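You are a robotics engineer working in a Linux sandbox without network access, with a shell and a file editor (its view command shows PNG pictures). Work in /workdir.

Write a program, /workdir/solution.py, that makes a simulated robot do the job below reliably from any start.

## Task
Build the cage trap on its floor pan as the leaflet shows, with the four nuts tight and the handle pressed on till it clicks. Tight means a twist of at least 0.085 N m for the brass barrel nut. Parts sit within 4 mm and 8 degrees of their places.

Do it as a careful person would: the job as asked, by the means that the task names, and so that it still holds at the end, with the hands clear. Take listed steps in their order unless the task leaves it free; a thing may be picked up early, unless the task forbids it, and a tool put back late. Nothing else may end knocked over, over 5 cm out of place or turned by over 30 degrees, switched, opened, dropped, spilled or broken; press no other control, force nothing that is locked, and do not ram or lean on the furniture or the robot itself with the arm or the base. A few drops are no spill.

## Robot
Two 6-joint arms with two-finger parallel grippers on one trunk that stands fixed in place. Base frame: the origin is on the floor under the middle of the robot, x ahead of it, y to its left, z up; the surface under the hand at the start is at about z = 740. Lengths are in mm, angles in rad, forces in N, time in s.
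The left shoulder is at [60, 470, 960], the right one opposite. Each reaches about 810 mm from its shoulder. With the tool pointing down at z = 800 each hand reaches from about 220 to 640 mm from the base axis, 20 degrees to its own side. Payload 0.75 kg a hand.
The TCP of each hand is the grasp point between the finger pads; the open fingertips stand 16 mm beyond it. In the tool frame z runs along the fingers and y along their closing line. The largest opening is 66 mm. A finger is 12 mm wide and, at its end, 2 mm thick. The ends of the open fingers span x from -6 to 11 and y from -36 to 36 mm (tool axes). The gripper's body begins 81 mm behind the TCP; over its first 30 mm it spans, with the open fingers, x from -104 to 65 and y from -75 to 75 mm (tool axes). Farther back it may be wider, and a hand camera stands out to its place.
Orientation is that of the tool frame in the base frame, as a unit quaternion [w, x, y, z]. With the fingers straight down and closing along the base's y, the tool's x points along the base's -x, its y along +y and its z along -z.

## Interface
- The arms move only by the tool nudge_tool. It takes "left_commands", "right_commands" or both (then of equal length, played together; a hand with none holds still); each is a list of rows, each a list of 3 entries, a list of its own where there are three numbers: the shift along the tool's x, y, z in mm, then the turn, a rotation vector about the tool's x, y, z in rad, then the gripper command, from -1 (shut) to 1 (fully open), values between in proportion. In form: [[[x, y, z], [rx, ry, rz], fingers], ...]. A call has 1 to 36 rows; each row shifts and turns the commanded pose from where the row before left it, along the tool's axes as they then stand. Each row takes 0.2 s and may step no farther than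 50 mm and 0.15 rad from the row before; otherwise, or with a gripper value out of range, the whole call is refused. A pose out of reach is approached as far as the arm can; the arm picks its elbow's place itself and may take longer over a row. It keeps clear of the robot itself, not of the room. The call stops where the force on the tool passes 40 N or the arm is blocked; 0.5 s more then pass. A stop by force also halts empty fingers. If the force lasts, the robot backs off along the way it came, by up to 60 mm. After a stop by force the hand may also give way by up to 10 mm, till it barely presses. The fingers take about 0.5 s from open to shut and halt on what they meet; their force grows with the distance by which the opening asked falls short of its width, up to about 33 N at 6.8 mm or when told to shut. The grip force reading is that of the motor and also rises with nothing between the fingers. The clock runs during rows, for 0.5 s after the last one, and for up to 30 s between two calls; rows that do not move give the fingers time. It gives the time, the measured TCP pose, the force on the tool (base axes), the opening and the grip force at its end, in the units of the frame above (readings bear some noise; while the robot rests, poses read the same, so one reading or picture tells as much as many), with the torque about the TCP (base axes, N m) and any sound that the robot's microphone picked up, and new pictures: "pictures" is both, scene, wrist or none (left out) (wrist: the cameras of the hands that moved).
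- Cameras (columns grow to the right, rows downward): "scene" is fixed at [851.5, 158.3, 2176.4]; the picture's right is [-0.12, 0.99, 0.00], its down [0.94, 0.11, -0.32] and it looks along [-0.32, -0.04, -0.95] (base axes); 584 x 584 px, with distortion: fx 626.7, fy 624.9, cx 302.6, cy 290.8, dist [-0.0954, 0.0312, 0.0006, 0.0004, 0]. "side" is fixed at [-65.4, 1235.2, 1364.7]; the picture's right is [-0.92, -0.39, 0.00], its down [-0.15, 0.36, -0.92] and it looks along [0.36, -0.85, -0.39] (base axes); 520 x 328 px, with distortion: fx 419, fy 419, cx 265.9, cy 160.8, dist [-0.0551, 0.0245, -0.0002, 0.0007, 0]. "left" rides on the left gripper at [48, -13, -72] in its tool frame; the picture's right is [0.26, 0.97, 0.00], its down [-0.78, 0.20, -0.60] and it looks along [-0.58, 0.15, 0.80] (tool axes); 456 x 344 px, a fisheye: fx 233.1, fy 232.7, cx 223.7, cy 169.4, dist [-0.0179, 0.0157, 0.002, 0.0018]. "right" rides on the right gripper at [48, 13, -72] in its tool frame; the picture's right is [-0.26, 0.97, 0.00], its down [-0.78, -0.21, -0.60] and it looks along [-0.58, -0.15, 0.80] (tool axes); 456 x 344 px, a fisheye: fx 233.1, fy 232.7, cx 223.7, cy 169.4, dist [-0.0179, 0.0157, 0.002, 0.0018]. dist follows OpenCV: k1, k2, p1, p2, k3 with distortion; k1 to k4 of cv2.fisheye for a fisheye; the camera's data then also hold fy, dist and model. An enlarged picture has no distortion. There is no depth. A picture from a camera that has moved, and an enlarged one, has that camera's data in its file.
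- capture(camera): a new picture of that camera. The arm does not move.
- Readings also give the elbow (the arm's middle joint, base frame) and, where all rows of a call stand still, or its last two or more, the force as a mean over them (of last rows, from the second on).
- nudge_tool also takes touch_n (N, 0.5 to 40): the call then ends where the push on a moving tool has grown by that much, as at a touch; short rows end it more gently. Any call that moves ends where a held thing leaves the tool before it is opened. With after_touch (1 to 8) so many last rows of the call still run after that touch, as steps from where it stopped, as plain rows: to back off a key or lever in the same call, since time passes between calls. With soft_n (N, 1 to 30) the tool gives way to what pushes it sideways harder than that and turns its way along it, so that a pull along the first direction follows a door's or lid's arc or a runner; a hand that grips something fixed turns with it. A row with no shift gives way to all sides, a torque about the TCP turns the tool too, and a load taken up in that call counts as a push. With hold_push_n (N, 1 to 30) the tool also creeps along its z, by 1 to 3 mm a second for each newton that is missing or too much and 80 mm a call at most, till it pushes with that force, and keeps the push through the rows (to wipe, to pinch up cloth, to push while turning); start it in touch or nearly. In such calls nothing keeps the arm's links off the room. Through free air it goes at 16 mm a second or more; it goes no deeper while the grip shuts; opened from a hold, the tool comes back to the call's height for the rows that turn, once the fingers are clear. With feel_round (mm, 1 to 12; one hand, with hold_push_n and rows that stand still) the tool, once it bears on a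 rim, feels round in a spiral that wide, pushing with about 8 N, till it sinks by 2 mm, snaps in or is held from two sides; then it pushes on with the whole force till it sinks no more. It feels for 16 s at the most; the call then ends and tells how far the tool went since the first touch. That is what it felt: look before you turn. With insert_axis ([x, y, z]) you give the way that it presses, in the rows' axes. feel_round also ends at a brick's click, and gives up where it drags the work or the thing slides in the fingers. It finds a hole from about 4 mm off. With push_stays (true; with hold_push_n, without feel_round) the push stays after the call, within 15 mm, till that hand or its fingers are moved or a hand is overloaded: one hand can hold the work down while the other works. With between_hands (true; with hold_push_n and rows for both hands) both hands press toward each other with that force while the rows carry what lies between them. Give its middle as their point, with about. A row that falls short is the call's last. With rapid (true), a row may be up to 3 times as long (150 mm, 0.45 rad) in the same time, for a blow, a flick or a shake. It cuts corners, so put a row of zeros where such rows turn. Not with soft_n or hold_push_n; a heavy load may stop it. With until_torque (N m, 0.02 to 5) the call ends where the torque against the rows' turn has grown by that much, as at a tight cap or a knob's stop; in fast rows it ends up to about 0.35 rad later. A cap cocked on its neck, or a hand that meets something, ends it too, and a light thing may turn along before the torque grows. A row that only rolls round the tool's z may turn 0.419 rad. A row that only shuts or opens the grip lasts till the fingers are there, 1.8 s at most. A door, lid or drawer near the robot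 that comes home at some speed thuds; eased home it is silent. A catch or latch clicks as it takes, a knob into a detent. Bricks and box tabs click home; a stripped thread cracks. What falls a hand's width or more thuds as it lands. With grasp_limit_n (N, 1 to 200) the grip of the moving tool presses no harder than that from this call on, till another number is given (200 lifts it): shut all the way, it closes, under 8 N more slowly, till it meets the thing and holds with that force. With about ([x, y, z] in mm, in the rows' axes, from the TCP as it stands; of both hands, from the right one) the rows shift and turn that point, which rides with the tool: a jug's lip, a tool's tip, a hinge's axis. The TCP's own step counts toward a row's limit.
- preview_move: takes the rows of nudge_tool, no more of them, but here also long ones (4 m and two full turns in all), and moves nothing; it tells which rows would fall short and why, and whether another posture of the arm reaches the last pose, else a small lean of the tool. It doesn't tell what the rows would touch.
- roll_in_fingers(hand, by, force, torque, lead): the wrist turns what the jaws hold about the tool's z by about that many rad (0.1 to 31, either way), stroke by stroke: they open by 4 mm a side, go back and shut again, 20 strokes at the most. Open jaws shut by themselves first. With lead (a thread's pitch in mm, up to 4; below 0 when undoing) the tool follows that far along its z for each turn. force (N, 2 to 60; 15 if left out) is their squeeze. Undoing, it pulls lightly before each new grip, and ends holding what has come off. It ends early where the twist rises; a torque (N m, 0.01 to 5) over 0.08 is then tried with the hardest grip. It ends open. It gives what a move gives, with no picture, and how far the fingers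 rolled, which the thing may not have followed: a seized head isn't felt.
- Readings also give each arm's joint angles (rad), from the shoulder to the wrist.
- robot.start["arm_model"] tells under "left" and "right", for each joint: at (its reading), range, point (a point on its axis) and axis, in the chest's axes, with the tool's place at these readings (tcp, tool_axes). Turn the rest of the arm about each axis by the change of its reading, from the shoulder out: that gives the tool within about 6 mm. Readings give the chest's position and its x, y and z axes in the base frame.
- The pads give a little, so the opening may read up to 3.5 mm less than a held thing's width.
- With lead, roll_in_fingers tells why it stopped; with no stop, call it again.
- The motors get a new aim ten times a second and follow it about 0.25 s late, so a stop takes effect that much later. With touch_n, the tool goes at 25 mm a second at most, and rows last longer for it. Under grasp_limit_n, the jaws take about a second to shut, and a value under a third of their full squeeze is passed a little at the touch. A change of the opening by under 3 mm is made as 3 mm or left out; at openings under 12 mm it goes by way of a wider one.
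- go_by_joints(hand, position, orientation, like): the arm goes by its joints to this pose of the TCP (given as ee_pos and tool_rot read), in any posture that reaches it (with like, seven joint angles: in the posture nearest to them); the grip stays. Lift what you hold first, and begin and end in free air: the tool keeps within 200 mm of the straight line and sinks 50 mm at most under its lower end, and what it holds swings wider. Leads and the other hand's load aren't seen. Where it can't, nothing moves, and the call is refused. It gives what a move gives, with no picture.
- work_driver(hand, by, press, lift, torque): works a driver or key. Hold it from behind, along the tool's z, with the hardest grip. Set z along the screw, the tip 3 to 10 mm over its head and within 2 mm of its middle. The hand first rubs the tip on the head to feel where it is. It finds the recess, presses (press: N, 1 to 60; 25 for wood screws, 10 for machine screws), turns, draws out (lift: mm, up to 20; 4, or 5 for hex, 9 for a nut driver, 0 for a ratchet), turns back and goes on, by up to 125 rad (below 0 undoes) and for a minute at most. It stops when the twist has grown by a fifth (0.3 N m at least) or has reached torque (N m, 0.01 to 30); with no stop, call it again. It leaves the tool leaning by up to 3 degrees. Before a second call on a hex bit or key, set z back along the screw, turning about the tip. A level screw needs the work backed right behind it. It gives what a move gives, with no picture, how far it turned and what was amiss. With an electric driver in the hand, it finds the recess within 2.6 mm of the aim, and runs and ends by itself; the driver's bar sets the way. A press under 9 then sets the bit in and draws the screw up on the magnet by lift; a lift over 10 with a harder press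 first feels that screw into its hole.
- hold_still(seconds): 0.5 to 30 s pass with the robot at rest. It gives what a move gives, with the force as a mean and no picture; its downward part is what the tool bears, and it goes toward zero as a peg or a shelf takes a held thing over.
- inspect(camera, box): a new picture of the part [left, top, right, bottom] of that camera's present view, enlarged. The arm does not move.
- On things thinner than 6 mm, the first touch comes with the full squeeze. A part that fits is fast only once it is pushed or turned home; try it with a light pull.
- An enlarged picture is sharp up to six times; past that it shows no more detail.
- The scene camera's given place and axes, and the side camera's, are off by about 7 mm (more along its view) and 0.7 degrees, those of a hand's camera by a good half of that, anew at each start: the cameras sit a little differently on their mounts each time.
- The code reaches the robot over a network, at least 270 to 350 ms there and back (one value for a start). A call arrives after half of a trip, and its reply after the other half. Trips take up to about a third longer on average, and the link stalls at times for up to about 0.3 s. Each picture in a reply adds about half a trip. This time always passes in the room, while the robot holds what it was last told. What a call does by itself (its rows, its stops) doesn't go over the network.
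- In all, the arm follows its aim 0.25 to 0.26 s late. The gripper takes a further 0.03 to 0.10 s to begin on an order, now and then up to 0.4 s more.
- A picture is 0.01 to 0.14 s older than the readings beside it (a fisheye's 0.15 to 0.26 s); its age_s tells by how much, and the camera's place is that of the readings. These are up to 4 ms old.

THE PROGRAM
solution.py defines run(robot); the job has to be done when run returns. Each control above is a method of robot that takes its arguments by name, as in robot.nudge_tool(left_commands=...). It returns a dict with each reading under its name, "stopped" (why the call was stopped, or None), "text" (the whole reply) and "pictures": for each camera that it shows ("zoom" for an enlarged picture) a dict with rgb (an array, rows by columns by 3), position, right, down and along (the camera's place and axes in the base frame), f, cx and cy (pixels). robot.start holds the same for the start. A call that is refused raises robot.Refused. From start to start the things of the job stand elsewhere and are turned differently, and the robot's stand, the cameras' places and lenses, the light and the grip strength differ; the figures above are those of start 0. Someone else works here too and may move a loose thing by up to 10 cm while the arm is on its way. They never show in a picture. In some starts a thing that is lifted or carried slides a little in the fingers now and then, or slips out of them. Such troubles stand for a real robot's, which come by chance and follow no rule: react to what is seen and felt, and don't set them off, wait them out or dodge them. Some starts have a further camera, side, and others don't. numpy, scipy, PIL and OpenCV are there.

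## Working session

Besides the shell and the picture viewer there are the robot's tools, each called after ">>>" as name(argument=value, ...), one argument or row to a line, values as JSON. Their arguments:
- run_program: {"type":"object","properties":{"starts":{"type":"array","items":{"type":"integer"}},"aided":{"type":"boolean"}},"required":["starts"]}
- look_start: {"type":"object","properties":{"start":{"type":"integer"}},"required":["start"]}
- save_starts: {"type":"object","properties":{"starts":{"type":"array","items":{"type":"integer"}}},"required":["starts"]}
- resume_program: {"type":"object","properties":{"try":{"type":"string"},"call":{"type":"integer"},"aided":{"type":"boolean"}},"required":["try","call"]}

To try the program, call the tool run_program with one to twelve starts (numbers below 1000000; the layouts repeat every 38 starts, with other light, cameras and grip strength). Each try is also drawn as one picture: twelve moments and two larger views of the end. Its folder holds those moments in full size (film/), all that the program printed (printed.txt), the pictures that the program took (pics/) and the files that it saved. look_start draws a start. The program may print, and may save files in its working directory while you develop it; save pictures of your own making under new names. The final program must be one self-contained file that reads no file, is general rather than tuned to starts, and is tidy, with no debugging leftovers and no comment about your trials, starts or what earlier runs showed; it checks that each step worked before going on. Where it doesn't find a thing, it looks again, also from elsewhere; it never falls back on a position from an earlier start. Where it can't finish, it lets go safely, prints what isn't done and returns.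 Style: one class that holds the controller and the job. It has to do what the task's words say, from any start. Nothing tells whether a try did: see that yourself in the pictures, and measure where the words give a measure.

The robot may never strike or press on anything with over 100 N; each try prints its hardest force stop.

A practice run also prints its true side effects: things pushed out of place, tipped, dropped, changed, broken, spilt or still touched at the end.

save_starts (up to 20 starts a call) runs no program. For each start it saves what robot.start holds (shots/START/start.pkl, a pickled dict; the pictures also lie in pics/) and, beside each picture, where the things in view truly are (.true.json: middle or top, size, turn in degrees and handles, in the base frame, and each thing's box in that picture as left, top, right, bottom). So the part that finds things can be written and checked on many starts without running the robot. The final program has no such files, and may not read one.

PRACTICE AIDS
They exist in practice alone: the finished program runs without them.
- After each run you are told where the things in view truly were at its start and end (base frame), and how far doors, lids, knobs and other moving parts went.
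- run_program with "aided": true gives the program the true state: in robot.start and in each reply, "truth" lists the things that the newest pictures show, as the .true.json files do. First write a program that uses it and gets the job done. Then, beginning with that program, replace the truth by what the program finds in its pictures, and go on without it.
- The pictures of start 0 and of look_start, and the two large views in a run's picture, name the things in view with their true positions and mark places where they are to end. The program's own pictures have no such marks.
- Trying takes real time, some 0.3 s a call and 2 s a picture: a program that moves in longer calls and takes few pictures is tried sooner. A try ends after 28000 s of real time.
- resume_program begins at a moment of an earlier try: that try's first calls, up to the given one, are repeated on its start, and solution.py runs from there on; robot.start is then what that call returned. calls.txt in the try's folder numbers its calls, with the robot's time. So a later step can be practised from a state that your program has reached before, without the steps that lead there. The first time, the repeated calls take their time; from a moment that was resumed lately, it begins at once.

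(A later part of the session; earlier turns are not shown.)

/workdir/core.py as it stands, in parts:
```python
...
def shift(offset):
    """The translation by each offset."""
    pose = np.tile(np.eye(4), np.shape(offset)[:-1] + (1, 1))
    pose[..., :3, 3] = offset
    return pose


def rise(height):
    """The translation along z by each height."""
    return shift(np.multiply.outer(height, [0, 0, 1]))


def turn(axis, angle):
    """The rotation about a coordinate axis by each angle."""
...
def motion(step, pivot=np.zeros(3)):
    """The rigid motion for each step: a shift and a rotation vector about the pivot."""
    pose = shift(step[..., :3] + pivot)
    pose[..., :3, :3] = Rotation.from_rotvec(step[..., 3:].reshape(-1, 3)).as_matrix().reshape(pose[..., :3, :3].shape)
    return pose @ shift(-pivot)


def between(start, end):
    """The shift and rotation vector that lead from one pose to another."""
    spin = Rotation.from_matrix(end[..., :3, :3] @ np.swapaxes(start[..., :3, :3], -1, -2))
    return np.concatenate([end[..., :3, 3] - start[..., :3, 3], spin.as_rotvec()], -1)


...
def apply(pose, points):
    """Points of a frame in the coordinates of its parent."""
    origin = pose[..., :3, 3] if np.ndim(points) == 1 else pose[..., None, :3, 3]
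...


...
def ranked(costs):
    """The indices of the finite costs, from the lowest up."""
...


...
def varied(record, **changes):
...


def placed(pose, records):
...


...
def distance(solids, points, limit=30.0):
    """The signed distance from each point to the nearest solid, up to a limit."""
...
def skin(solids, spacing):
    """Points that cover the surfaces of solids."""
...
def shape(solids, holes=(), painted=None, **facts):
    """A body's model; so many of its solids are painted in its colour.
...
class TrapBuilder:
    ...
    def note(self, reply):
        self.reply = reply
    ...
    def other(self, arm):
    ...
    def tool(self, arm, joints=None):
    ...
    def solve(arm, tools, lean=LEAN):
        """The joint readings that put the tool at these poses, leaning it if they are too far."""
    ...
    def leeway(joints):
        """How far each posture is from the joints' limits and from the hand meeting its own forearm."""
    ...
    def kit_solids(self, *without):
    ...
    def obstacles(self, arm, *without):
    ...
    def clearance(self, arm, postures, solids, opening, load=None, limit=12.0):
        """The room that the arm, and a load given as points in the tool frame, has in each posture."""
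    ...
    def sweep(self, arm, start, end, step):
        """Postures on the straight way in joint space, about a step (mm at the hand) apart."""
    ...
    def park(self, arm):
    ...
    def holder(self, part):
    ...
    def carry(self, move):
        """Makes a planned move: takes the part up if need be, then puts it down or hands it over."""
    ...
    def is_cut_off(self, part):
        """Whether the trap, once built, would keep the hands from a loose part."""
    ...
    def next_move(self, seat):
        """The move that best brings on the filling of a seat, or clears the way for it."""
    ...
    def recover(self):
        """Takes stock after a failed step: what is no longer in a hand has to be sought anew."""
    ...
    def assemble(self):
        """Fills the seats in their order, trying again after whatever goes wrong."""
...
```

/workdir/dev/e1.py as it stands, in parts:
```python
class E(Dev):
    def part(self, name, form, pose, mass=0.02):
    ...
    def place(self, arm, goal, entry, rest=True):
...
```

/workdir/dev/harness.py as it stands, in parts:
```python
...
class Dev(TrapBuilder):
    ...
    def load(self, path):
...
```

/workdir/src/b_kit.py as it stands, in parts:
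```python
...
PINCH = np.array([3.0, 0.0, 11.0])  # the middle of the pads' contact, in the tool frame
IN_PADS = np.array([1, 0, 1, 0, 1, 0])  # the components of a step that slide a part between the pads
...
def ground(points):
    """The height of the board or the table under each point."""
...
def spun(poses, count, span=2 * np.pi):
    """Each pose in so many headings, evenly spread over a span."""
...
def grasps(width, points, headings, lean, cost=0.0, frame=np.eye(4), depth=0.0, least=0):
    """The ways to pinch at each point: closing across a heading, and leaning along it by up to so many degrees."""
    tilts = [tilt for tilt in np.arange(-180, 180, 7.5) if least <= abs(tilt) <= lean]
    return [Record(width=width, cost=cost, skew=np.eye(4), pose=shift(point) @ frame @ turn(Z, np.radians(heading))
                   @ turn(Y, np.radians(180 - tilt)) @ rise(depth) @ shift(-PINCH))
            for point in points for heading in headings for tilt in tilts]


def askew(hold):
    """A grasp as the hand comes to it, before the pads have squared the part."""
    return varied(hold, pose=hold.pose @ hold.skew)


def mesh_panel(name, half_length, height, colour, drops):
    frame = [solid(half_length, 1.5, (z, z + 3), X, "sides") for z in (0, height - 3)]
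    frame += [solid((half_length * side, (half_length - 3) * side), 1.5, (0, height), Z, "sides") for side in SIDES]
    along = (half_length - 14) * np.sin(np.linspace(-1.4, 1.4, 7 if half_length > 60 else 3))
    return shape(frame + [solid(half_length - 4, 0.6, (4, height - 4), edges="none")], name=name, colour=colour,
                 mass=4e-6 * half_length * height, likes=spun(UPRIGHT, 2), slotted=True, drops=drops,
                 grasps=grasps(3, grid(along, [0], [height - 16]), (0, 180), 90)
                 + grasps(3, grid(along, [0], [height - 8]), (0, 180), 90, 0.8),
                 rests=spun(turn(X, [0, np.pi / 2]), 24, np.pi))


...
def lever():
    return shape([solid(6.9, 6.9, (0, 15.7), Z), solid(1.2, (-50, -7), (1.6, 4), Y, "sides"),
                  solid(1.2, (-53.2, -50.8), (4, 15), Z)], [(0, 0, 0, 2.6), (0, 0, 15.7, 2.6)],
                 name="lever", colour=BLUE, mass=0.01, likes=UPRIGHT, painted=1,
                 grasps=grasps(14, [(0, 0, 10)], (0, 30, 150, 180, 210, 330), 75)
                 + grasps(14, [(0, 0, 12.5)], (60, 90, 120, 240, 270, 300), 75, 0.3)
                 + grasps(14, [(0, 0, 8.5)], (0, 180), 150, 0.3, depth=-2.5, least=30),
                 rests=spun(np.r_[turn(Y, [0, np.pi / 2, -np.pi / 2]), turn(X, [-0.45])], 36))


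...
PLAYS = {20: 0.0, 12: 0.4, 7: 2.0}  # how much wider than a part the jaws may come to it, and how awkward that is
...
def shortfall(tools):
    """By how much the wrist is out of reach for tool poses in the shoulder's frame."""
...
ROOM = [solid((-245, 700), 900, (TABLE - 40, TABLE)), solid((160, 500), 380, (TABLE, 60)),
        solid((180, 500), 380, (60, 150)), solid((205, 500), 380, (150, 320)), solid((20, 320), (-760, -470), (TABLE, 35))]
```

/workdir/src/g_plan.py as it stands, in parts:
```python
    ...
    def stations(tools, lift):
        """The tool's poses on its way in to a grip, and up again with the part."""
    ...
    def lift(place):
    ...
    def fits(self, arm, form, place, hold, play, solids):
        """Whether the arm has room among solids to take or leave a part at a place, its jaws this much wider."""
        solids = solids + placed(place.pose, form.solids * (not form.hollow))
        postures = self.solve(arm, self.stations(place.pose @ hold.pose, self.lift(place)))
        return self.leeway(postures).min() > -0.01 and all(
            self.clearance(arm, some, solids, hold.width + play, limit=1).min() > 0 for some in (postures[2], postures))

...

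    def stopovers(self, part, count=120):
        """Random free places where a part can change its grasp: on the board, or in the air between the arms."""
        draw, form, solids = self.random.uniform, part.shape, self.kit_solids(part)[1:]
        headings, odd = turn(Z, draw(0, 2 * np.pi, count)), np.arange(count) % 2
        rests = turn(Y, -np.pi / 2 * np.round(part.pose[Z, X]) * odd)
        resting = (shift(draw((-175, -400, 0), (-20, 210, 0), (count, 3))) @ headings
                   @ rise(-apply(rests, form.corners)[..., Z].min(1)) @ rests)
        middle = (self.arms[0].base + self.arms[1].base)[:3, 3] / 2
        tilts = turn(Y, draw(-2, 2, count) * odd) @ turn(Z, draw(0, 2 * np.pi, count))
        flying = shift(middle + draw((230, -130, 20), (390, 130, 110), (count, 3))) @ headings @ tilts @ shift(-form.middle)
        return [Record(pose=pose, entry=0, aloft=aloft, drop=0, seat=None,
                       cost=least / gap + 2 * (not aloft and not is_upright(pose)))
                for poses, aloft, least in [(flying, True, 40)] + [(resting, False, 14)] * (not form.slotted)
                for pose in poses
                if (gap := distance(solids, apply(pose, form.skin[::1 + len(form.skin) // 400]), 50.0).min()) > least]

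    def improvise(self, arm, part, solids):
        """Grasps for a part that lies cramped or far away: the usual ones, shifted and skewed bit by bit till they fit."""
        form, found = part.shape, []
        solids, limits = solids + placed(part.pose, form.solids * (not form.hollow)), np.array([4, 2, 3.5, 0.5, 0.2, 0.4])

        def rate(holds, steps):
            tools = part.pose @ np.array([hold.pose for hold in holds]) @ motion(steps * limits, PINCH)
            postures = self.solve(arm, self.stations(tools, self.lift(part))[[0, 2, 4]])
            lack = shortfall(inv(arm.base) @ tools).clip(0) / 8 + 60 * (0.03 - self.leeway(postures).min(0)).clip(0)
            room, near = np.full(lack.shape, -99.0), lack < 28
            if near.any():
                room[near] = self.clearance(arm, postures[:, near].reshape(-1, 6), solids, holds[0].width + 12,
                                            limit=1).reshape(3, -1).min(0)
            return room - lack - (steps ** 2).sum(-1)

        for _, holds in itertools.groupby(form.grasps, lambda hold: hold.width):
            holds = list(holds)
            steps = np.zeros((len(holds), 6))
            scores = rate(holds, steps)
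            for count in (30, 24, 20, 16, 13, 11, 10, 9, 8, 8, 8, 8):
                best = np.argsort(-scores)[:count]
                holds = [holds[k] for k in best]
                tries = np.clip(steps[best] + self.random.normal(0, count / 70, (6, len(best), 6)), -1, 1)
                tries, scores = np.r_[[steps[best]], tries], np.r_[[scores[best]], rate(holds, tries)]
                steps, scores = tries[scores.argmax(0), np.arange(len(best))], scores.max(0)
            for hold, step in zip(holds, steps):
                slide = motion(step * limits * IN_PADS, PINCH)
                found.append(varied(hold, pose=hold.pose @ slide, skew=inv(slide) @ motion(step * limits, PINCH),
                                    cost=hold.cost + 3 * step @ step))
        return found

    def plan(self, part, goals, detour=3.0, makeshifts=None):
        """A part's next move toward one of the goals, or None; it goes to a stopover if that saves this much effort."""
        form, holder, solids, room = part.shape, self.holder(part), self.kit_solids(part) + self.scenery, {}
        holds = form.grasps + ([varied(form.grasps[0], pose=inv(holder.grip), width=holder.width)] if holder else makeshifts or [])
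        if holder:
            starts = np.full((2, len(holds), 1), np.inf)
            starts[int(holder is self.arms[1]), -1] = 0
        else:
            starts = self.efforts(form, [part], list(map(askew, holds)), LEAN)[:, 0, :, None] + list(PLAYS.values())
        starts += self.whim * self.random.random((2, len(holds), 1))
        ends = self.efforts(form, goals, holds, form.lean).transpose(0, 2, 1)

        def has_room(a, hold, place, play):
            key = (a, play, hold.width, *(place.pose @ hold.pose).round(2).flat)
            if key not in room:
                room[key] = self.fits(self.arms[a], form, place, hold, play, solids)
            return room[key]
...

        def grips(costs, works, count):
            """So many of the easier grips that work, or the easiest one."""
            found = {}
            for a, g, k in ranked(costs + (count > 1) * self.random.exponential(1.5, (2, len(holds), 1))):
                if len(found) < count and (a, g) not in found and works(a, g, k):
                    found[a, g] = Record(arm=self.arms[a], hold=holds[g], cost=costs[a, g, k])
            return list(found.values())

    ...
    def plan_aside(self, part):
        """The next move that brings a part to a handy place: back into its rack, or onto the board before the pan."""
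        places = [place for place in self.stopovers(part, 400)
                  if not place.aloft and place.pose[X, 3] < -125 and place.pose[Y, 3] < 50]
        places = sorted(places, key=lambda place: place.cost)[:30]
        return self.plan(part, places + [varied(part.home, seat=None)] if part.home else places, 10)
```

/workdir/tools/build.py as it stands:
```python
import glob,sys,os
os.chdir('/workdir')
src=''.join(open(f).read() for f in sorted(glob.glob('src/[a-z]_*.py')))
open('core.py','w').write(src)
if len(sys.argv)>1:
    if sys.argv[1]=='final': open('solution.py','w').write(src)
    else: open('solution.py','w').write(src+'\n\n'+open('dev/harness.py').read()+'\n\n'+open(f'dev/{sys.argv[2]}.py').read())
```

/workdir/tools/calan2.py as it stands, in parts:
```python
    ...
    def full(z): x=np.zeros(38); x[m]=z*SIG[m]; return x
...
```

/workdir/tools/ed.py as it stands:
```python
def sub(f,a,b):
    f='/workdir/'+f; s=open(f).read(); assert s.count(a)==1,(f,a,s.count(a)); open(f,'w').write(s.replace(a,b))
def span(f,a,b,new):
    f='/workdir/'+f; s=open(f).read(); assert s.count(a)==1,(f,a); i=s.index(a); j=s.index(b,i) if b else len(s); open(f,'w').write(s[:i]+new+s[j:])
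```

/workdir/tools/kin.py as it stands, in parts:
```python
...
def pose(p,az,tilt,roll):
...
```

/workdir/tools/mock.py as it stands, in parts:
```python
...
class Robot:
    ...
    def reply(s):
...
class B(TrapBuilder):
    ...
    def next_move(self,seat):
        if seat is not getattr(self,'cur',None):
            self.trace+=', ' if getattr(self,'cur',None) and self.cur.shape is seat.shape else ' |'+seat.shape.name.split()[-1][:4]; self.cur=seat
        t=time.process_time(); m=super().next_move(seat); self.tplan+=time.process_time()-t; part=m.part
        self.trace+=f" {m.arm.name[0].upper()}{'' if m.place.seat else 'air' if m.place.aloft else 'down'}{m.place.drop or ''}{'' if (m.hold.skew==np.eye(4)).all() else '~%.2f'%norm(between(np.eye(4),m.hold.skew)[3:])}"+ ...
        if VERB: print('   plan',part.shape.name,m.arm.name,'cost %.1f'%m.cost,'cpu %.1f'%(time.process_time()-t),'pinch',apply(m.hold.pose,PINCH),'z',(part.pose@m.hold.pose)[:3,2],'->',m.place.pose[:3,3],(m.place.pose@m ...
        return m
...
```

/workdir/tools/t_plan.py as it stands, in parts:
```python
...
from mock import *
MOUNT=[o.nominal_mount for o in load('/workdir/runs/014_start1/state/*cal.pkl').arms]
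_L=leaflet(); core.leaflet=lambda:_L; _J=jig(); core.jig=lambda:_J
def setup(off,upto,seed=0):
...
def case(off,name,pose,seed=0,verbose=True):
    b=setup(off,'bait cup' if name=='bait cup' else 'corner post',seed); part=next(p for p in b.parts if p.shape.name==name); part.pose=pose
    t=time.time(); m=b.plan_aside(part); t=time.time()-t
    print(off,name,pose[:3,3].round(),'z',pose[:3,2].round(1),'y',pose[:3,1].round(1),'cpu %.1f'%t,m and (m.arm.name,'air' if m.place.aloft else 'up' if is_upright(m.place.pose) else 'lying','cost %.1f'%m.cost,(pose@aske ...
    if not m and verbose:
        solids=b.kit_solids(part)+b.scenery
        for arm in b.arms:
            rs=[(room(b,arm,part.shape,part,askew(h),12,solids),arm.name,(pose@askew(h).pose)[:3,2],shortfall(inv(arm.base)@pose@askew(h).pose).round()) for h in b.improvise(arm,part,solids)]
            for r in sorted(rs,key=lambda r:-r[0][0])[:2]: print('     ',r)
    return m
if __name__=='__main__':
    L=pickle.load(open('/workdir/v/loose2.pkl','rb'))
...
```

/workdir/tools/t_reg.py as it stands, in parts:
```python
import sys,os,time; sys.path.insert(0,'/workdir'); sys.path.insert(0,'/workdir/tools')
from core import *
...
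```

```bash
cd /workdir && cat > /tmp/e.py <<'EOF'
import sys; sys.path.insert(0,'/workdir/tools')
from ed import *
sub('src/b_kit.py',"cost=cost, skew=np.eye(4), pose=shift(point)","cost=cost, room=0, approach=None, pose=shift(point)")
span('src/b_kit.py',"def askew(hold):","def mesh_panel(",'''def approach(hold):
    """A grasp as the hand comes to it: maybe askew till the pads square the part, and with less than the usual room."""
    return hold.approach or hold


''')
for f in('src/g_plan.py','src/h_job.py','tools/t_plan.py'):
    s=open('/workdir/'+f).read().replace('askew(','approach(').replace('map(askew','map(approach'); open('/workdir/'+f,'w').write(s)
sub('src/g_plan.py',"limit=1).min() > 0 for some in (postures[2], postures))","limit=1).min() > hold.room\n            for some in (postures[2], postures))")
span('src/g_plan.py',"    def improvise(self","    def plan(self",'''    def improvise(self, arm, part, solids):
        """Grasps for a part that lies cramped or far away: the usual ones, shifted and skewed bit by bit till they fit."""
        solids = solids + placed(part.pose, part.shape.solids * (not part.shape.hollow))
        limits, found = np.array([4, 2, 3.5, 0.5, 0.2, 0.4]), []

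        def rate(holds, steps):
            """The score and the room of each varied grasp."""
            tools = part.pose @ np.array([hold.pose for hold in holds]) @ motion(steps * limits, PINCH)
            postures = self.solve(arm, self.stations(tools, self.lift(part))[[0, 1, 2, 4]])
            lack = shortfall(inv(arm.base) @ tools).clip(0) / 8 + 60 * (0.03 - self.leeway(postures).min(0)).clip(0)
            room, near = np.full(lack.shape, -99.0), lack < 28
            if near.any():
                room[near] = self.clearance(arm, postures[:, near].reshape(-1, 6), solids, holds[0].width + min(PLAYS),
                                            limit=1).reshape(4, -1).min(0)
            return np.stack([room - lack - (steps ** 2).sum(-1), room], -1)

        for _, holds in itertools.groupby(part.shape.grasps, lambda hold: hold.width):
            holds = list(holds)
            steps = np.zeros((len(holds), 6))
            ratings = rate(holds, steps)
            for count in (30, 24, 20, 16, 13, 11, 10, 9, 8, 8, 8, 8):
                best = np.argsort(-ratings[:, 0])[:count]
                holds = [holds[k] for k in best]
                tries = np.clip(steps[best] + self.random.normal(0, count / 70, (6, len(best), 6)), -1, 1)
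                steps, ratings = np.r_[[steps[best]], tries], np.r_[[ratings[best]], rate(holds, tries)]
                winners = ratings[..., 0].argmax(0), np.arange(len(best))
                steps, ratings = steps[winners], ratings[winners]
            for hold, step, room in zip(holds, steps, ratings[:, 1].clip(-5, 0)):
                askew = varied(hold, pose=hold.pose @ motion(step * limits, PINCH), room=1.1 * room,
                               cost=hold.cost + 3 * step @ step - 2 * room)
                found.append(varied(hold, pose=hold.pose @ motion(step * limits * IN_PADS, PINCH), approach=askew))
        return found

''')
span('src/g_plan.py',"        places = [place for place in self.stopovers(part, 400)","        return self.plan(part, places +",'''        places = [place for place in self.stopovers(part, 400)
                  if not place.aloft and place.pose[X, 3] < -125 and place.pose[Y, 3] < 50][:40]
''')
sub('tools/mock.py',"'' if (m.hold.skew==np.eye(4)).all() else '~%.2f'%norm(between(np.eye(4),m.hold.skew)[3:])","'~%.2f/%.1f'%(norm(between(m.hold.pose,m.hold.approach.pose)[3:]),m.hold.approach.room) if m.hold.approach else ''")
sub('tools/t_plan.py',"between(np.eye(4),m.hold.skew)[3:])","between(np.eye(4),inv(m.hold.pose)@approach(m.hold).pose)[3:],'room %.1f'%approach(m.hold).room)")
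sub('tools/t_plan.py',"approach(h),12,solids)","approach(h),7,solids)")
EOF
python3 /tmp/e.py && python3 tools/build.py && cd tools && OMP_NUM_THREADS=1 python3 t_plan.py | sed 's/array//g; s/np.float64//g; s/  */ /g' | cut -c1-220
```

```text
(50, -50) lever [122. 79. 0.] z [ 0. -0. 1.] y [ 0.7 -0.7 -0. ] cpu 1.4 ('left', 'up', 'cost 9.7', ([ 0.29, -0.57, -0.77]), ([-0.12, -0. , -0.19]), 'room -2.2')
(50, -50) lever [122. 79. 0.] z [ 0. -0. 1.] y [ 0.7 -0.7 -0. ] cpu 1.2 ('left', 'up', 'cost 11.6', ([ 0.28, -0.56, -0.78]), ([-0.11, -0. , -0.22]), 'room -2.2')
(50, -50) handle [ 128. -112. -9.] z [ 1. -0. 0.] y [ 0. 1. -0.] cpu 2.2 ('right', 'lying', 'cost 21.3', ([ 0.49, 0.34, -0.8 ]), ([-0.5 , -0. , -0.18]), 'room -5.5')
(50, -50) handle [ 128. -112. -9.] z [ 1. -0. 0.] y [ 0. 1. -0.] cpu 2.2 ('right', 'lying', 'cost 20.8', ([ 0.48, 0.45, -0.76]), ([0.48, 0. , 0.11]), 'room -5.5')
(0, 50) lever [-212. -166. -11.] z [-1. 0.1 -0. ] y [-0.1 -1. 0.1] cpu 2.8 None
 ((1.0, (1.5, 2, ([ 8.5, 10.5, 16. ]), ([-215.05, -174.67, -12.9 ])), 0.27), 'left', ([ 0.09, -0.01, -1. ]), (-45.0))
 ((1.0, (1.2, 2, ([ -2.5, -10.5, 16. ]), ([-213.27, -174.5 , -13.11])), 0.06), 'left', ([ 0.03, 0.17, -0.98]), (-2.0))
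 ((1.0, (1.3, 2, ([ 8.5, -10.5, 16. ]), ([-216.94, -154.37, -13.53])), 0.57), 'right', ([ 0. , 0.05, -1. ]), (-145.0))
 ((1.0, (1.1, 2, ([ 9.4 , -10.93, 12. ]), ([-216.02, -153.79, -10.05])), 0.55), 'right', ([ 0.06, -0.04, -1. ]), (-132.0))
(0, 50) lever [-212. -166. -11.] z [-1. 0.1 -0. ] y [-0.1 -1. 0.1] cpu 2.5 None
 ((1.0, (1.6, 2, ([-3.95, 10.93, 12. ]), ([-215.96, -153.4 , -9.44])), 0.19), 'left', ([ 0.01, 0.02, -1. ]), (-27.0))
 ((1.0, (1.2, 2, ([ 9.4 , -10.93, 12. ]), ([-215.95, -153.86, -9.87])), 0.2), 'left', ([-0.09, -0.02, -1. ]), (-29.0))
 ((1.0, (1.2, 2, ([ 9.4 , -10.93, 12. ]), ([-215.85, -153.57, -9.83])), 0.51), 'right', ([-0.16, 0.03, -0.99]), (-126.0))
 ((1.0, (1.2, 2, ([ 9.4 , -10.93, 12. ]), ([-216.87, -153.51, -11.13])), 0.5), 'right', ([-0.03, -0.07, -1. ]), (-121.0))
(50, -100) lever [-221. -27. -13.] z [-1. -0.1 0. ] y [-0.1 1. 0.1] cpu 2.3 None
 ((1.0, (1.3, 2, ([-2.5, 10.5, 16. ]), ([-224.33, -18.27, -12.1 ])), 0.21), 'left', ([ 0.3 , -0.02, -0.95]), (-31.0))
 ((1.0, (1.2, 2, ([ -2.5, -10.5, 16. ]), ([-225.72, -38.97, -13.47])), 0.14), 'left', ([-0.03, -0.06, -1. ]), (-15.0))
 ((1.0, (1.0, 2, ([ 9.4 , 10.93, 12. ]), ([-224.34, -38.78, -11.16])), 0.45), 'right', ([-0.19, -0.04, -0.98]), (-96.0))
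 ((1.0, (1.4, 2, ([ -2.5, -10.5, 16. ]), ([-225.69, -38.89, -12.69])), 0.5), 'right', ([ 0.21, 0.02, -0.98]), (-148.0))
(50, -100) lever [-221. -27. -13.] z [-1. -0.1 0. ] y [-0.1 1. 0.1] cpu 1.4 ('right', 'lying', 'cost 6.2', ([ 0.14, -0.01, -0.99]), ([0.13, 0. , 0.07]), 'room 0.0')
(50, -100) handle [138. 19. 3.] z [ 0. -1. -0.] y [ 0.9 0. -0.3] cpu 2.5 ('right', 'lying', 'cost 18.4', ([ 0.52, 0.3 , -0.8 ]), ([-0.28, -0. , -0.08]), 'room -3.2')
(50, -100) handle [138. 19. 3.] z [ 0. -1. -0.] y [ 0.9 0. -0.3] cpu 2.4 ('right', 'lying', 'cost 8.9', ([ 0.7 , 0.16, -0.7 ]), ([-0.12, 0. , 0.03]), 'room 0.0')
```

```bash
cd /workdir && cat > /tmp/e.py <<'EOF'
import sys; sys.path.insert(0,'/workdir/tools')
from ed import *
span('src/b_kit.py',"                 grasps=grasps(14, [(0, 0, 10)], (0, 30, 150","                 rests=spun(np.r_[turn(Y, [0, np.pi / 2, -np.pi / 2])",'''                 grasps=grasps(14, [(0, 0, 10)], (60, 90, 120, 240, 270, 300), 75)
                 + grasps(14, [(0, 0, 12)], (0, 30, 150, 180, 210, 330), 135, 0.3, depth=-1.5),
''')
span('tools/t_plan.py',"if __name__",None,'''def random_pose(b,form,rng,off):
    while True:
        zone=rng.random()
        xy=np.array([rng.uniform(90,140),rng.uniform(-150,170)] if zone<.45 and form.name!='nut' else [rng.uniform(-235,-200),rng.uniform(-430,60)] if zone<.75 else [rng.uniform(-200,30),rng.uniform(-440,60)])
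        if norm(xy+[470+off[0],60+off[1]])>678: continue
        edge=ground(xy)<0
        R=turn(Z,rng.uniform(0,7))@(np.eye(4) if rng.random()<(.3 if edge else .8) else turn(Y,rng.choice([-1,1])*np.pi/2))
        T=shift([*xy,0])@R@shift(-form.paint.mean(0)); P=apply(T,form.skin)
        if len(set(ground(apply(T,form.paint))))>1: continue
        T=rise((ground(P)-P[:,2]).max())@T
        if apply(T,form.skin)[:,2].min()<ground(xy)+1 and distance(b.kit_solids()[1:]+ROOM[1:],apply(T,form.skin)).min()>12: return T
if __name__=='__main__' and len(sys.argv)>1:
  for seed in range(int(sys.argv[1]),int(sys.argv[2])):
    rng=np.random.default_rng(seed); off=OFF[seed%20]; name=('bait cup','nut','handle','lever')[rng.integers(4)]
    b=setup(off,'bait cup' if name=='bait cup' else 'corner post',seed); part=next(p for p in b.parts if p.shape.name==name); pose=part.pose=random_pose(b,part.shape,rng,off)
    for a in b.arms: b.note(b.robot.reply()); a.command=a.joints; b.park(a)
    seat=next(s for s in b.seats if s.shape is part.shape); t=time.time(); ok='ok'
    if name!='bait cup':
        post=next(s for s in b.seats if not s.done)
        for k in range(6):
            try:
                if not(b.holder(part) or b.is_cut_off(part)): break
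                m=b.next_move(post)
                if m.part is not part: b.trace+=' NOFETCH'; break
                b.carry(m)
            except RuntimeError: b.recover()
        for s in b.seats:
            if s is seat: break
            if not s.done:
                p=next(p for p in b.parts if p.shape is s.shape and not any(x.part is p for x in b.seats)); p.pose=s.pose; s.part=p; s.done=True
    b.seats=b.seats[:1+next(k for k,s in enumerate(b.seats) if s is seat)]; b.tighten=lambda *a:None
    try: b.assemble()
    except RuntimeError: ok='FAIL'
    print(seed,ok,off,name,apply(pose,part.shape.paint.mean(0)).round(),'z',pose[:3,2].round(1),'y',pose[:3,1].round(1),'cpu %.0f'%(time.time()-t),b.trace,flush=True)
elif __name__=='__main__':
    L=pickle.load(open('/workdir/v/loose2.pkl','rb'))
    for s,n in((14,'lever'),(16,'handle'),(4,'lever'),(10,'lever'),(10,'handle')):
        for seed in range(2): case(OFF[s],n,dict(L[s])[n],seed)
''')
EOF
python3 /tmp/e.py && python3 tools/build.py && cd tools && export OMP_NUM_THREADS=1 && (python3 t_plan.py 0 40 > /tmp/m1.txt 2>&1 & python3 t_plan.py 40 80 > /tmp/m2.txt 2>&1; wait); grep -hv "^Trying" /tmp/m1.txt /tmp/m2.txt | sed 's/array//g; s/np.float64//g; s/  */ /g; s/\[\(lever\|handle\|nut\)\]//g' | grep -E "FAIL|ERR|Error|down.*down.*down" | cut -c1-250; grep -c " ok " /tmp/m1.txt /tmp/m2.txt
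```

```text
0 ok (0, 0) lever [-192. -75. 7.] z [-0.3 -0.9 0. ] y [-0.9 0.3 0. ] cpu 11 |post Rdown Rdown Rdown Rdown Rdown Rdown |leve Rdown Rdown Rdown Rdown Rdown R
2 FAIL (100, -150) lever [-215. -356. -11.] z [ 1. -0.1 0. ] y [-0.1 -1. 0. ] cpu 13 |leve ERR[no way lever]++++++
3 FAIL (50, -150) lever [-211. -287. -11.] z [1. 0. 0.] y [-0. 1. 0.] cpu 16 |leve ERR[no way lever]++++++
7 ok (0, -50) lever [131. 105. -11.] z [1. 0.1 0. ] y [ 0.1 -1. 0. ] cpu 25 |post Rdown NOFETCH |leve ERR[no way lever]+++ Ldown~0.50/-4.1 Rdown Rdown R
22 FAIL (100, -150) lever [94. 59. 7.] z [1. 0.1 0. ] y [ 0.1 -1. 0. ] cpu 29 |post Rdown NOFETCH |leve ERR[no way lever]++++++
25 ok (100, -100) handle [101. -32. 22.] z [0. 0. 1.] y [-0. 1. 0.] cpu 9 |post Rdown~0.49/-5.2 ERR[the right arm has no free way] Rdown ERR[the right arm has no free way] Rdown ERR[the right arm has no free way] Rdown |hand R6.0
29 ok (50, -100) lever [-103. -426. 7.] z [-0.9 -0.4 0. ] y [-0.4 0.9 0. ] cpu 2 |leve Rdown Rdown Rdown R
73 ok (100, -50) lever [ 92. 124. 7.] z [-0.4 -0.9 0. ] y [-0.9 0.4 0. ] cpu 28 |post Rdown NOFETCH |leve ERR[no way lever]+++++ Ldown~0.50/-0.9 Rdown~0.06/0.0 Rdown R
/tmp/m1.txt:37
/tmp/m2.txt:40
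```

```bash
cd /workdir/tools && export OMP_NUM_THREADS=1; V=1 python3 t_plan.py 0 1 | sed 's/  */ /g' | cut -c1-200 | head -8;  V=1 python3 t_plan.py 29 30 | sed 's/  */ /g' | cut -c1-200 | head -8; cat > /tmp/t.py <<'EOF'
import sys; sys.path.insert(0,'/workdir/tools')
from t_plan import *
for seed in (2,22):
    rng=np.random.default_rng(seed); off=OFF[seed%20]; name=('bait cup','nut','handle','lever')[rng.integers(4)]
    b=setup(off,'corner post',seed); part=next(p for p in b.parts if p.shape.name==name); case(off,name,random_pose(b,part.shape,rng,off),seed)
EOF
python3 /tmp/t.py | sed 's/array//g; s/np.float64//g; s/  */ /g' | cut -c1-220; V=1 python3 t_plan.py 25 26 2>&1 | grep -A12 Traceback | grep -v "~~" | head -12
```

```text
 plan lever right cost 4.0 cpu 0.6 pinch [ 1.45 0. 12.39] z [ 0.09 0.24 -0.97] -> [-153.09 -172.25 6.9 ] [ 0.26 -0.04 -0.97] [ 1.05 0.54 1.79 -0.42 0.77 1.46]
 plan lever right cost 3.9 cpu 0.6 pinch [ 1.49 -0. 12.2 ] z [ 0.13 -0.02 -0.99] -> [-138.95 -96.58 6.9 ] [ 0.13 0.02 -0.99] [ 1.05 0.71 1.43 -0.19 0.94 -2.15]
 plan lever right cost 3.9 cpu 0.6 pinch [ 1.49 -0. 12.2 ] z [ 0.13 0.02 -0.99] -> [-150.7 -198.76 6.9 ] [ 0.12 -0.06 -0.99] [ 0.98 0.52 1.79 -0.24 0.82 -1.61]
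 plan lever right cost 3.9 cpu 0.6 pinch [ 1.49 -0. 12.2 ] z [ 0.12 -0.06 -0.99] -> [-161.96 -190.56 6.9 ] [ 0.11 -0.08 -0.99] [ 1.01 0.54 1.75 -0.23 0.87 -1.4 ]
 plan lever right cost 3.9 cpu 0.6 pinch [ 1.49 -0. 12.2 ] z [ 0.11 -0.08 -0.99] -> [-157.95 -198.86 6.9 ] [ 0.04 -0.12 -0.99] [ 0.97 0.59 1.66 -0.18 0.98 -0.87]
 plan lever right cost 3.9 cpu 0.6 pinch [ 1.49 -0. 12.2 ] z [ 0.04 -0.12 -0.99] -> [-152.5 -134.94 6.9 ] [ 0.12 -0.04 -0.99] [ 1.05 0.64 1.56 -0.22 0.93 -1.71]
 plan lever right cost 3.9 cpu 0.9 pinch [ 1.49 -0. 12.2 ] z [ 0.12 -0.04 -0.99] -> [-146.89 -231.13 6.9 ] [ 0.11 -0.07 -0.99] [ 0.93 0.48 1.87 -0.24 0.8 -1.5 ]
 plan lever right cost 3.9 cpu 0.7 pinch [ 1.49 -0. 12.2 ] z [ 0.11 -0.07 -0.99] -> [-148.48 -221.9 6.9 ] [-0.13 -0. -0.99] [0.77 0.58 1.69 0.05 0.99 0.65]
 plan lever right cost 4.4 cpu 0.6 pinch [ 1.49 -0. 12.2 ] z [ 0.12 0.05 -0.99] -> [-135.12 -137.55 6.9 ] [ 0.08 -0.1 -0.99] [ 0.83 0.64 1.61 -0.2 0.82 -1.31]
 plan lever right cost 3.9 cpu 0.7 pinch [ 1.49 -0. 12.2 ] z [ 0.08 -0.1 -0.99] -> [-154.52 -90.88 6.9 ] [ 0.11 -0.07 -0.99] [ 0.93 0.66 1.57 -0.2 0.81 -1.57]
 plan lever right cost 2.7 cpu 0.7 pinch [ 1.3 -0. 12.75] z [ 0.42 -0.26 -0.87] -> [-141.43 -389.38 0. ] [-0.3 0.81 -0.5 ] [-0.29 0.77 1.81 0.74 1.33 -2.72]
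 plan lever right cost 1.9 cpu 0.0 pinch [-0.57 0. 13.39] z [ 0.13 -0.36 -0.92] -> [ 0. -52. 111.] [ 0.38 -0. -0.92] [ 0.79 0.78 0.96 -0.34 1.04 -2.27]
29 ok (50, -100) lever [-103. -426. 7.] z [-0.9 -0.4 0. ] y [-0.4 0.9 0. ] cpu 2 |leve Rdown Rdown Rdown R
(100, -150) lever [-221. -356. -11.] z [ 1. -0.1 0. ] y [-0.1 -1. 0. ] cpu 1.4 None
 ((-26.8, (-27.0, 2, ([-114., -27., -147.]), ([-412.24, -43.77, 53.56])), -0.27), 'left', ([ 0.17, -0.61, -0.77]), (243.0))
 ((-26.8, (-24.9, 2, ([-114. , -13.5, -147. ]), ([-411.04, -46.48, 62.82])), -0.27), 'left', ([ 0.13, -0.62, -0.77]), (243.0))
 ((0.7, (1.5, 2, ([11.88, 19.56, 1. ]), ([-202.78, -379.85, -0.15])), 0.06), 'right', ([ 0.19, 0.23, -0.95]), (-328.0))
 ((0.2, (0.5, 2, ([-2.5, 12.5, 16. ]), ([-216.78, -368.22, -16.7 ])), 0.13), 'right', ([ 0.17, 0.28, -0.95]), (-321.0))
(100, -150) lever [89. 59. 7.] z [1. 0.1 0. ] y [ 0.1 -1. 0. ] cpu 1.0 None
 ((-20.0, (-4.2, 0, ([ 0.32, 14.71, -23. ]), ([ 50.97, 109.35, 73.21])), -0.2), 'left', ([ 0.44, -0.27, -0.86]), (89.0))
 ((-20.0, (-4.5, 4, ([ -23., 76., -110.]), ([ 16.17, 206.13, 87.83])), -0.2), 'left', ([ 0.44, -0.27, -0.86]), (89.0))
 ((-4.3, (-4.7, 2, ([ 8.5, -12.5, 16. ]), ([100.88, 52.3 , -3.86])), -0.0), 'right', ([ 0.46, 0.41, -0.79]), (26.0))
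 ((-4.5, (-5.2, 2, ([-13.38, 26.62, -14. ]), ([72.91, 26.36, 2.78])), 0.01), 'right', ([ 0.4 , 0.45, -0.8 ]), (26.0))
Traceback (most recent call last):
  File "/workdir/tools/t_plan.py", line 47, in <module>
    b.carry(m)
  File "/workdir/core.py", line 1498, in carry
    self.put(arm, move.place)
  File "/workdir/core.py", line 1438, in put
    self.travel(arm, postures[-1])
  File "/workdir/core.py", line 726, in travel
    raise RuntimeError(f"the {arm.name} arm has no free way")
RuntimeError: the right arm has no free way
Traceback (most recent call last):
  File "/workdir/tools/t_plan.py", line 47, in <module>
```

```bash
cd /workdir && cat > /tmp/e.py <<'EOF'
import sys; sys.path.insert(0,'/workdir/tools')
from ed import *
sub('src/b_kit.py',"[(0, 0, 12)], (0, 30, 150, 180, 210, 330), 135, 0.3, depth=-1.5)","[(0, 0, 11)], (0, 30, 150, 180, 210, 330), 135, 0.3, depth=-2.5)")
span('src/g_plan.py',"    def stopovers(self","    def improvise",'''    def stopovers(self, part, count=120):
        """Random free places where a part can change its grasp: on the board, or in the air between the arms."""
        draw, form, solids = self.random.uniform, part.shape, self.kit_solids(part)[1:]
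        headings, middle = turn(Z, draw(0, 2 * np.pi, count)), (self.arms[0].base + self.arms[1].base)[:3, 3] / 2
        tilts = turn(Y, draw(-2, 2, count) * (np.arange(count) % 2)) @ turn(Z, draw(0, 2 * np.pi, count))
        flying = shift(middle + draw((230, -130, 20), (390, 130, 110), (count, 3))) @ headings @ tilts @ shift(-form.middle)
        standing = shift(draw((-175, -400, 0), (-20, 210, 0), (count, 3))) @ headings
        kinds = [(flying, True, 0, 40)] + [(standing, False, 0, 14)] * (not form.slotted)
        if side := np.round(part.pose[Z, X]) * (not form.slotted):
            kinds.append((standing @ rise(2 - (side * form.corners[:, X]).min()) @ turn(Y, -side * np.pi / 2), False, 2, 20))
        return [Record(pose=pose, entry=0, aloft=aloft, drop=drop, seat=None, cost=least / gap + drop)
                for poses, aloft, drop, least in kinds for pose in poses
                if (gap := distance(solids, apply(pose, form.skin[::1 + len(form.skin) // 400]), 50.0).min()) > least]

''')
span('src/g_plan.py',"        places = [place for place in self.stopovers(part, 400)","        return self.plan(part, places +",'''        places = [place for place in self.stopovers(part, 400)
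                  if not (place.aloft or place.drop) and place.pose[X, 3] < -125 and place.pose[Y, 3] < 50][:40]
''')
EOF
python3 /tmp/e.py && python3 tools/build.py && cd tools && export OMP_NUM_THREADS=1; for s in 0 2 3 7 29; do python3 t_plan.py $s $((s+1)) | grep -v ^Try; done; DUMP=/tmp/d.pkl python3 t_plan.py 25 26; cat > /tmp/t.py <<'EOF'
import sys; sys.path.insert(0,'/workdir/tools')
from mock import *
b,L=pickle.load(open('/tmp/d.pkl','rb'))
arm=L['arm']; goal=L['goal']; print(arm.name,arm.joints,goal,b.other(arm).joints)
print(b.tool(arm),arm.held and arm.held.pose)
load=apply(arm.grip, arm.held.shape.skin) if arm.held else None
S=b.obstacles(arm); q=b.sweep(arm,arm.joints,goal,60)
print(b.clearance(arm,q,S,arm.opening,load,limit=30)); print(b.leeway(q))
q=b.sweep(arm,arm.joints,b.solve(arm,shift([-12,0,85])@b.tool(arm)),16)
print(b.clearance(arm,q,S,arm.opening,load,limit=30)); print(b.leeway(q)); print(b.tool(arm,q)[:,:3,3].T)
EOF
python3 /tmp/t.py
```

```text
0 ok (0, 0) lever [-192.  -75.    7.] z [-0.3 -0.9  0. ] y [-0.9  0.3  0. ] cpu 7  |post Rdown NOFETCH |leve Rdown2 Rdown R
2 ok (100, -150) lever [-215. -356.  -11.] z [ 1.  -0.1  0. ] y [-0.1 -1.   0. ] cpu 16  |leve ERR[no way lever]+++++ Rdown2~0.05/-0.3 Rdown R
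3 FAIL (50, -150) lever [-211. -287.  -11.] z [1. 0. 0.] y [-0.  1.  0.] cpu 19  |leve ERR[no way lever]++++++
7 FAIL (0, -50) lever [131. 105. -11.] z [1.  0.1 0. ] y [ 0.1 -1.   0. ] cpu 38  |post Rdown NOFETCH |leve ERR[no way lever]++++++
29 ok (50, -100) lever [-103. -426.    7.] z [-0.9 -0.4  0. ] y [-0.4  0.9  0. ] cpu 1  |leve Rdown R
25 ok (100, -100) handle [101. -32.  22.] z [0. 0. 1.] y [-0.  1.  0.] cpu 4  |post Rdown~0.49/-5.2[handle] |hand R6.0
right [ 0.91  0.58  1.35 -0.06  1.22  2.08] [-0.   -0.31  2.01 -0.06  1.46 -1.52] [ 0.43 -0.26  2.01  0.06  1.42  1.95]
[[  -0.38    0.93   -0.   -122.65]
 [   0.93    0.38   -0.   -137.47]
 [  -0.     -0.     -1.    103.02]
 [   0.      0.      0.      1.  ]] None
[ 3.2   3.71 15.98 30.   30.   30.   30.   30.   30.   30.   30.   30.   30.   30.   30.   30.   30.   30.   30.   30.   30.   30.   30.   30.   30.   30.   30.   30.   30.   30.   30.  ]
[0.63 0.66 0.69 0.72 0.75 0.78 0.81 0.84 0.84 0.84 0.83 0.82 0.81 0.8  0.8  0.79 0.78 0.77 0.76 0.76 0.75 0.74 0.73 0.72 0.72 0.71 0.7  0.69 0.68 0.68 0.67]
[ 3.2   2.98  2.2   4.2  11.2  19.2  27.2  30.   30.   30.   30.   30.  ]
[0.63 0.64 0.65 0.66 0.64 0.62 0.6  0.58 0.56 0.54 0.52 0.5 ]
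[[-122.65 -123.34 -124.11 -124.96 -125.9  -126.91 -128.   -129.17 -130.42 -131.75 -133.16 -134.65]
 [-137.47 -136.93 -136.49 -136.17 -135.94 -135.83 -135.83 -135.93 -136.15 -136.48 -136.92 -137.47]
 [ 103.02  110.68  118.36  126.06  133.77  141.5   149.24  156.99  164.74  172.5   180.26  188.02]]
```

```bash
cd /workdir && cat > /tmp/e.py <<'EOF'
import sys; sys.path.insert(0,'/workdir/tools')
from ed import *
span('src/g_plan.py',"        def grips(costs, works, count):","                if len(found) < count",'''        def grips(costs, works, count):
            """The easiest grip that works, or so many of them, above all those that suit the way the part lies."""
            found, tools = {}, part.pose @ np.array([hold.pose for hold in holds])[:, None]
            luck = self.random.exponential(1.5, (2, len(holds), 1)) + 8 * abs(tools[..., Z, Y]) + tools[..., Z, Z].clip(-0.6)
            for a, g, k in ranked(costs + (count > 1) * luck):
''')
EOF
python3 /tmp/e.py && python3 tools/build.py && cd tools && export OMP_NUM_THREADS=1 && (python3 t_plan.py 0 60 > /tmp/m1.txt 2>&1 & python3 t_plan.py 60 120 > /tmp/m2.txt 2>&1; wait); grep -hv "^Trying" /tmp/m1.txt /tmp/m2.txt | sed 's/array//g; s/np.float64//g; s/  */ /g; s/\[\(lever\|handle\|nut\)\]//g' | grep -E "FAIL|ERR|Error|NOF|down.*down.*down" | cut -c1-250; grep -c " ok " /tmp/m1.txt /tmp/m2.txt
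```

```text
2 ok (100, -150) lever [-215. -356. -11.] z [ 1. -0.1 0. ] y [-0.1 -1. 0. ] cpu 17 |leve ERR[no way lever]+++++ Rdown2~0.05/-0.3 Rdown R
3 FAIL (50, -150) lever [-211. -287. -11.] z [1. 0. 0.] y [-0. 1. 0.] cpu 20 |leve ERR[no way lever]++++++
7 FAIL (0, -50) lever [131. 105. -11.] z [1. 0.1 0. ] y [ 0.1 -1. 0. ] cpu 36 |post Rdown NOFETCH |leve ERR[no way lever]++++++
22 FAIL (100, -150) lever [94. 59. 7.] z [1. 0.1 0. ] y [ 0.1 -1. 0. ] cpu 34 |post Rdown NOFETCH |leve ERR[no way lever]++++++
73 FAIL (100, -50) lever [ 92. 124. 7.] z [-0.4 -0.9 0. ] y [-0.9 0.4 0. ] cpu 26 |post Rdown NOFETCH |leve ERR[no way lever]++++++
/tmp/m1.txt:57
/tmp/m2.txt:59
```

```bash
cd /workdir/tools && export OMP_NUM_THREADS=1; cat > /tmp/t.py <<'EOF'
import sys; sys.path.insert(0,'/workdir/tools')
from t_plan import *
for seed in (3,7,73):
    rng=np.random.default_rng(seed); off=OFF[seed%20]; name=('bait cup','nut','handle','lever')[rng.integers(4)]
    b=setup(off,'corner post',seed); part=next(p for p in b.parts if p.shape.name==name)
    orig=B.plan_stopover
    def ps(self,part,f,s,solids):
        r=orig(self,part,f,s,solids); print('   stopover',len(f),len(s),bool(r))
        pl=[p for p in self.stopovers(part) if p.drop]
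        for g in f[:3]: print('      ',g.cost,apply(g.hold.pose,PINCH),g.hold.pose[:3,2],max((room(self,g.arm,part.shape,p,g.hold,16,solids) for p in pl),key=lambda r:r[0]))
        return r
    B.plan_stopover=ps
    case(off,name,random_pose(b,part.shape,rng,off),seed); B.plan_stopover=orig
EOF
python3 /tmp/t.py | sed 's/array//g; s/np.float64//g; s/  */ /g' | cut -c1-220
```

```text
 stopover 11 70 False
 4.365081508912556 [-2.75 0. 9.86] [ 0.99 -0. 0.1 ] (-1.0, (-1.1, 2, ([-3.95, 15.43, 12. ]), ([-163.21, -80.21, 9.96])), 0.14)
 4.7226696570467634 [-3.6 0. 9.31] [0.91 0. 0.41] (-1.0, (-1.1, 2, ([ 9.4 , -15.43, 12. ]), ([-162.52, -79.75, 8.98])), -0.0)
 5.117688983657367 [-3.11 0. 8.94] [1. 0. 0.09] (-1.0, (-0.7, 2, ([ 9.4 , -18.88, 12. ]), ([-161.61, -83.29, 10.44])), 0.47)
(50, -150) lever [-216. -287. -11.] z [1. 0. 0.] y [-0. 1. 0.] cpu 2.3 None
 ((-28.1, (6.4, 2, ([ 8.5, 12.5, 16. ]), ([-239.03, -184.51, -10.84])), -0.28), 'left', ([ 0.1 , -0.61, -0.79]), (154.0))
 ((-28.3, (7.1, 2, ([ 8.5, 12.5, 16. ]), ([-237.66, -187.06, -10.13])), -0.28), 'left', ([ 0.18, -0.6 , -0.78]), (150.0))
 ((-0.8, (-1.7, 2, ([ 8.5, 12.5, 16. ]), ([-211.74, -276.3 , -18.9 ])), 0.28), 'right', ([ 0.36, -0.38, -0.85]), (-326.0))
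 ((-0.8, (-0.7, 2, ([ 8.5, 12.5, 16. ]), ([-211.18, -274.94, -17.94])), 0.21), 'right', ([ 0.35, -0.25, -0.9 ]), (-349.0))
 stopover 1 70 False
 15.286725229500147 [1.56 0. 9.59] [-0.98 0. 0.22] (-1.0, (-1.3, 2, ([ -3.95, -15.43, 12. ]), ([-126.55, -90.29, 7.97])), 0.06)
(0, -50) lever [126. 104. -11.] z [1. 0.1 0. ] y [ 0.1 -1. 0. ] cpu 1.9 None
 ((-5.8, (-5.6, 2, ([ -54.5, 0. , -112. ]), ([ 52.15, 114.76, 99.02])), 0.07), 'left', ([ 0.21, -0.19, -0.96]), (-4.0))
 ((-6.0, (-5.4, 2, ([ -8.33, -76. , -110. ]), ([ 87.89, 197.03, 87.52])), 0.06), 'left', ([ 0.24, -0.17, -0.96]), (-2.0))
 ((-28.7, (-10.8, 2, ([-4.5 , 22.85, -6. ]), ([92.29, 44.64, -9.23])), -0.29), 'right', ([ 0.29, 0.5 , -0.82]), (99.0))
 ((-28.8, (-10.5, 2, ([ 15.26, -26.62, -14. ]), ([86. , 38.41, -8.07])), -0.29), 'right', ([ 0.35, 0.47, -0.81]), (98.0))
 stopover 7 70 False
 10.462775956023933 [ 3.59 2.07 12.16] [-0.86 -0.49 0.14] (-0.8, (-1.8, 2, ([ 8.5, -17. , 16. ]), ([-164.19, -78.22, -0.98])), 0.24)
 11.375616202602467 [ 1.9 1.1 11.04] [-0.87 -0.5 0.03] (-2.8, (-3.0, 2, ([ 8.5, -17. , 16. ]), ([-107.33, 20.53, -2.15])), 0.07)
 11.877332548199938 [ 3.1 1.79 10.38] [-0.87 -0.5 0.05] (-1.8, (-2.3, 2, ([ 8.5, 17. , 16. ]), ([-142.22, -43.72, -1.52])), -0.02)
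(100, -50) lever [ 94. 129. 7.] z [-0.4 -0.9 0. ] y [-0.9 0.4 0. ] cpu 1.7 None
 ((-2.3, (-2.7, 2, ([ 8.5, -12.5, 16. ]), ([ 83.02, 129.18, -1.87])), 0.05), 'left', ([ 0.44, -0.27, -0.86]), (-3.0))
 ((-2.8, (-3.0, 2, ([ 8.5, -12.5, 16. ]), ([ 81.97, 125.19, -2.19])), 0.04), 'left', ([ 0.42, -0.29, -0.86]), (-1.0))
 ((-24.6, (-6.5, 2, ([-10.48, 22.85, -6. ]), ([ 4.83, 71.56, 24.53])), -0.25), 'right', ([ 0.49, 0.38, -0.78]), (126.0))
 ((-25.3, (-15.0, 2, ([-114., -27., -99.]), ([-68.91, -57.74, -7.86])), -0.25), 'right', ([ 0.4 , 0.48, -0.78]), (122.0))
```

```bash
cd /workdir && cat > /tmp/e.py <<'EOF'
import sys; sys.path.insert(0,'/workdir/tools')
from ed import *
sub('src/g_plan.py',"found.append(varied(hold, pose=hold.pose @ motion(step * limits * IN_PADS","found.append(varied(askew, pose=hold.pose @ motion(step * limits * IN_PADS")
sub('src/g_plan.py',"ratings[:, 1].clip(-5, 0)):","(ratings[:, 1] - 0.8).clip(-5.5, 0)):")
sub('src/g_plan.py',"room=1.1 * room,","room=room,")
EOF
python3 /tmp/e.py && python3 tools/build.py && cd tools && export OMP_NUM_THREADS=1; for s in 2 3 7 73; do python3 t_plan.py $s $((s+1)) | grep -v ^Try; done
```

```text
2 ok (100, -150) lever [-215. -356.  -11.] z [ 1.  -0.1  0. ] y [-0.1 -1.   0. ] cpu 3  |leve Rdown2~0.06/-1.6 Rdown R
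3 ok (50, -150) lever [-211. -287.  -11.] z [1. 0. 0.] y [-0.  1.  0.] cpu 1  |leve Rdown2~0.06/-2.1 R
7 ok (0, -50) lever [131. 105. -11.] z [1.  0.1 0. ] y [ 0.1 -1.   0. ] cpu 36  |post Rdown NOFETCH |leve ERR[no way lever]+++ Ldown2~0.45/-5.2 Rdown R
73 ok (100, -50) lever [ 92. 124.   7.] z [-0.4 -0.9  0. ] y [-0.9  0.4  0. ] cpu 5  |post Ldown2~0.04/-5.3[lever] |leve Ldown R
```

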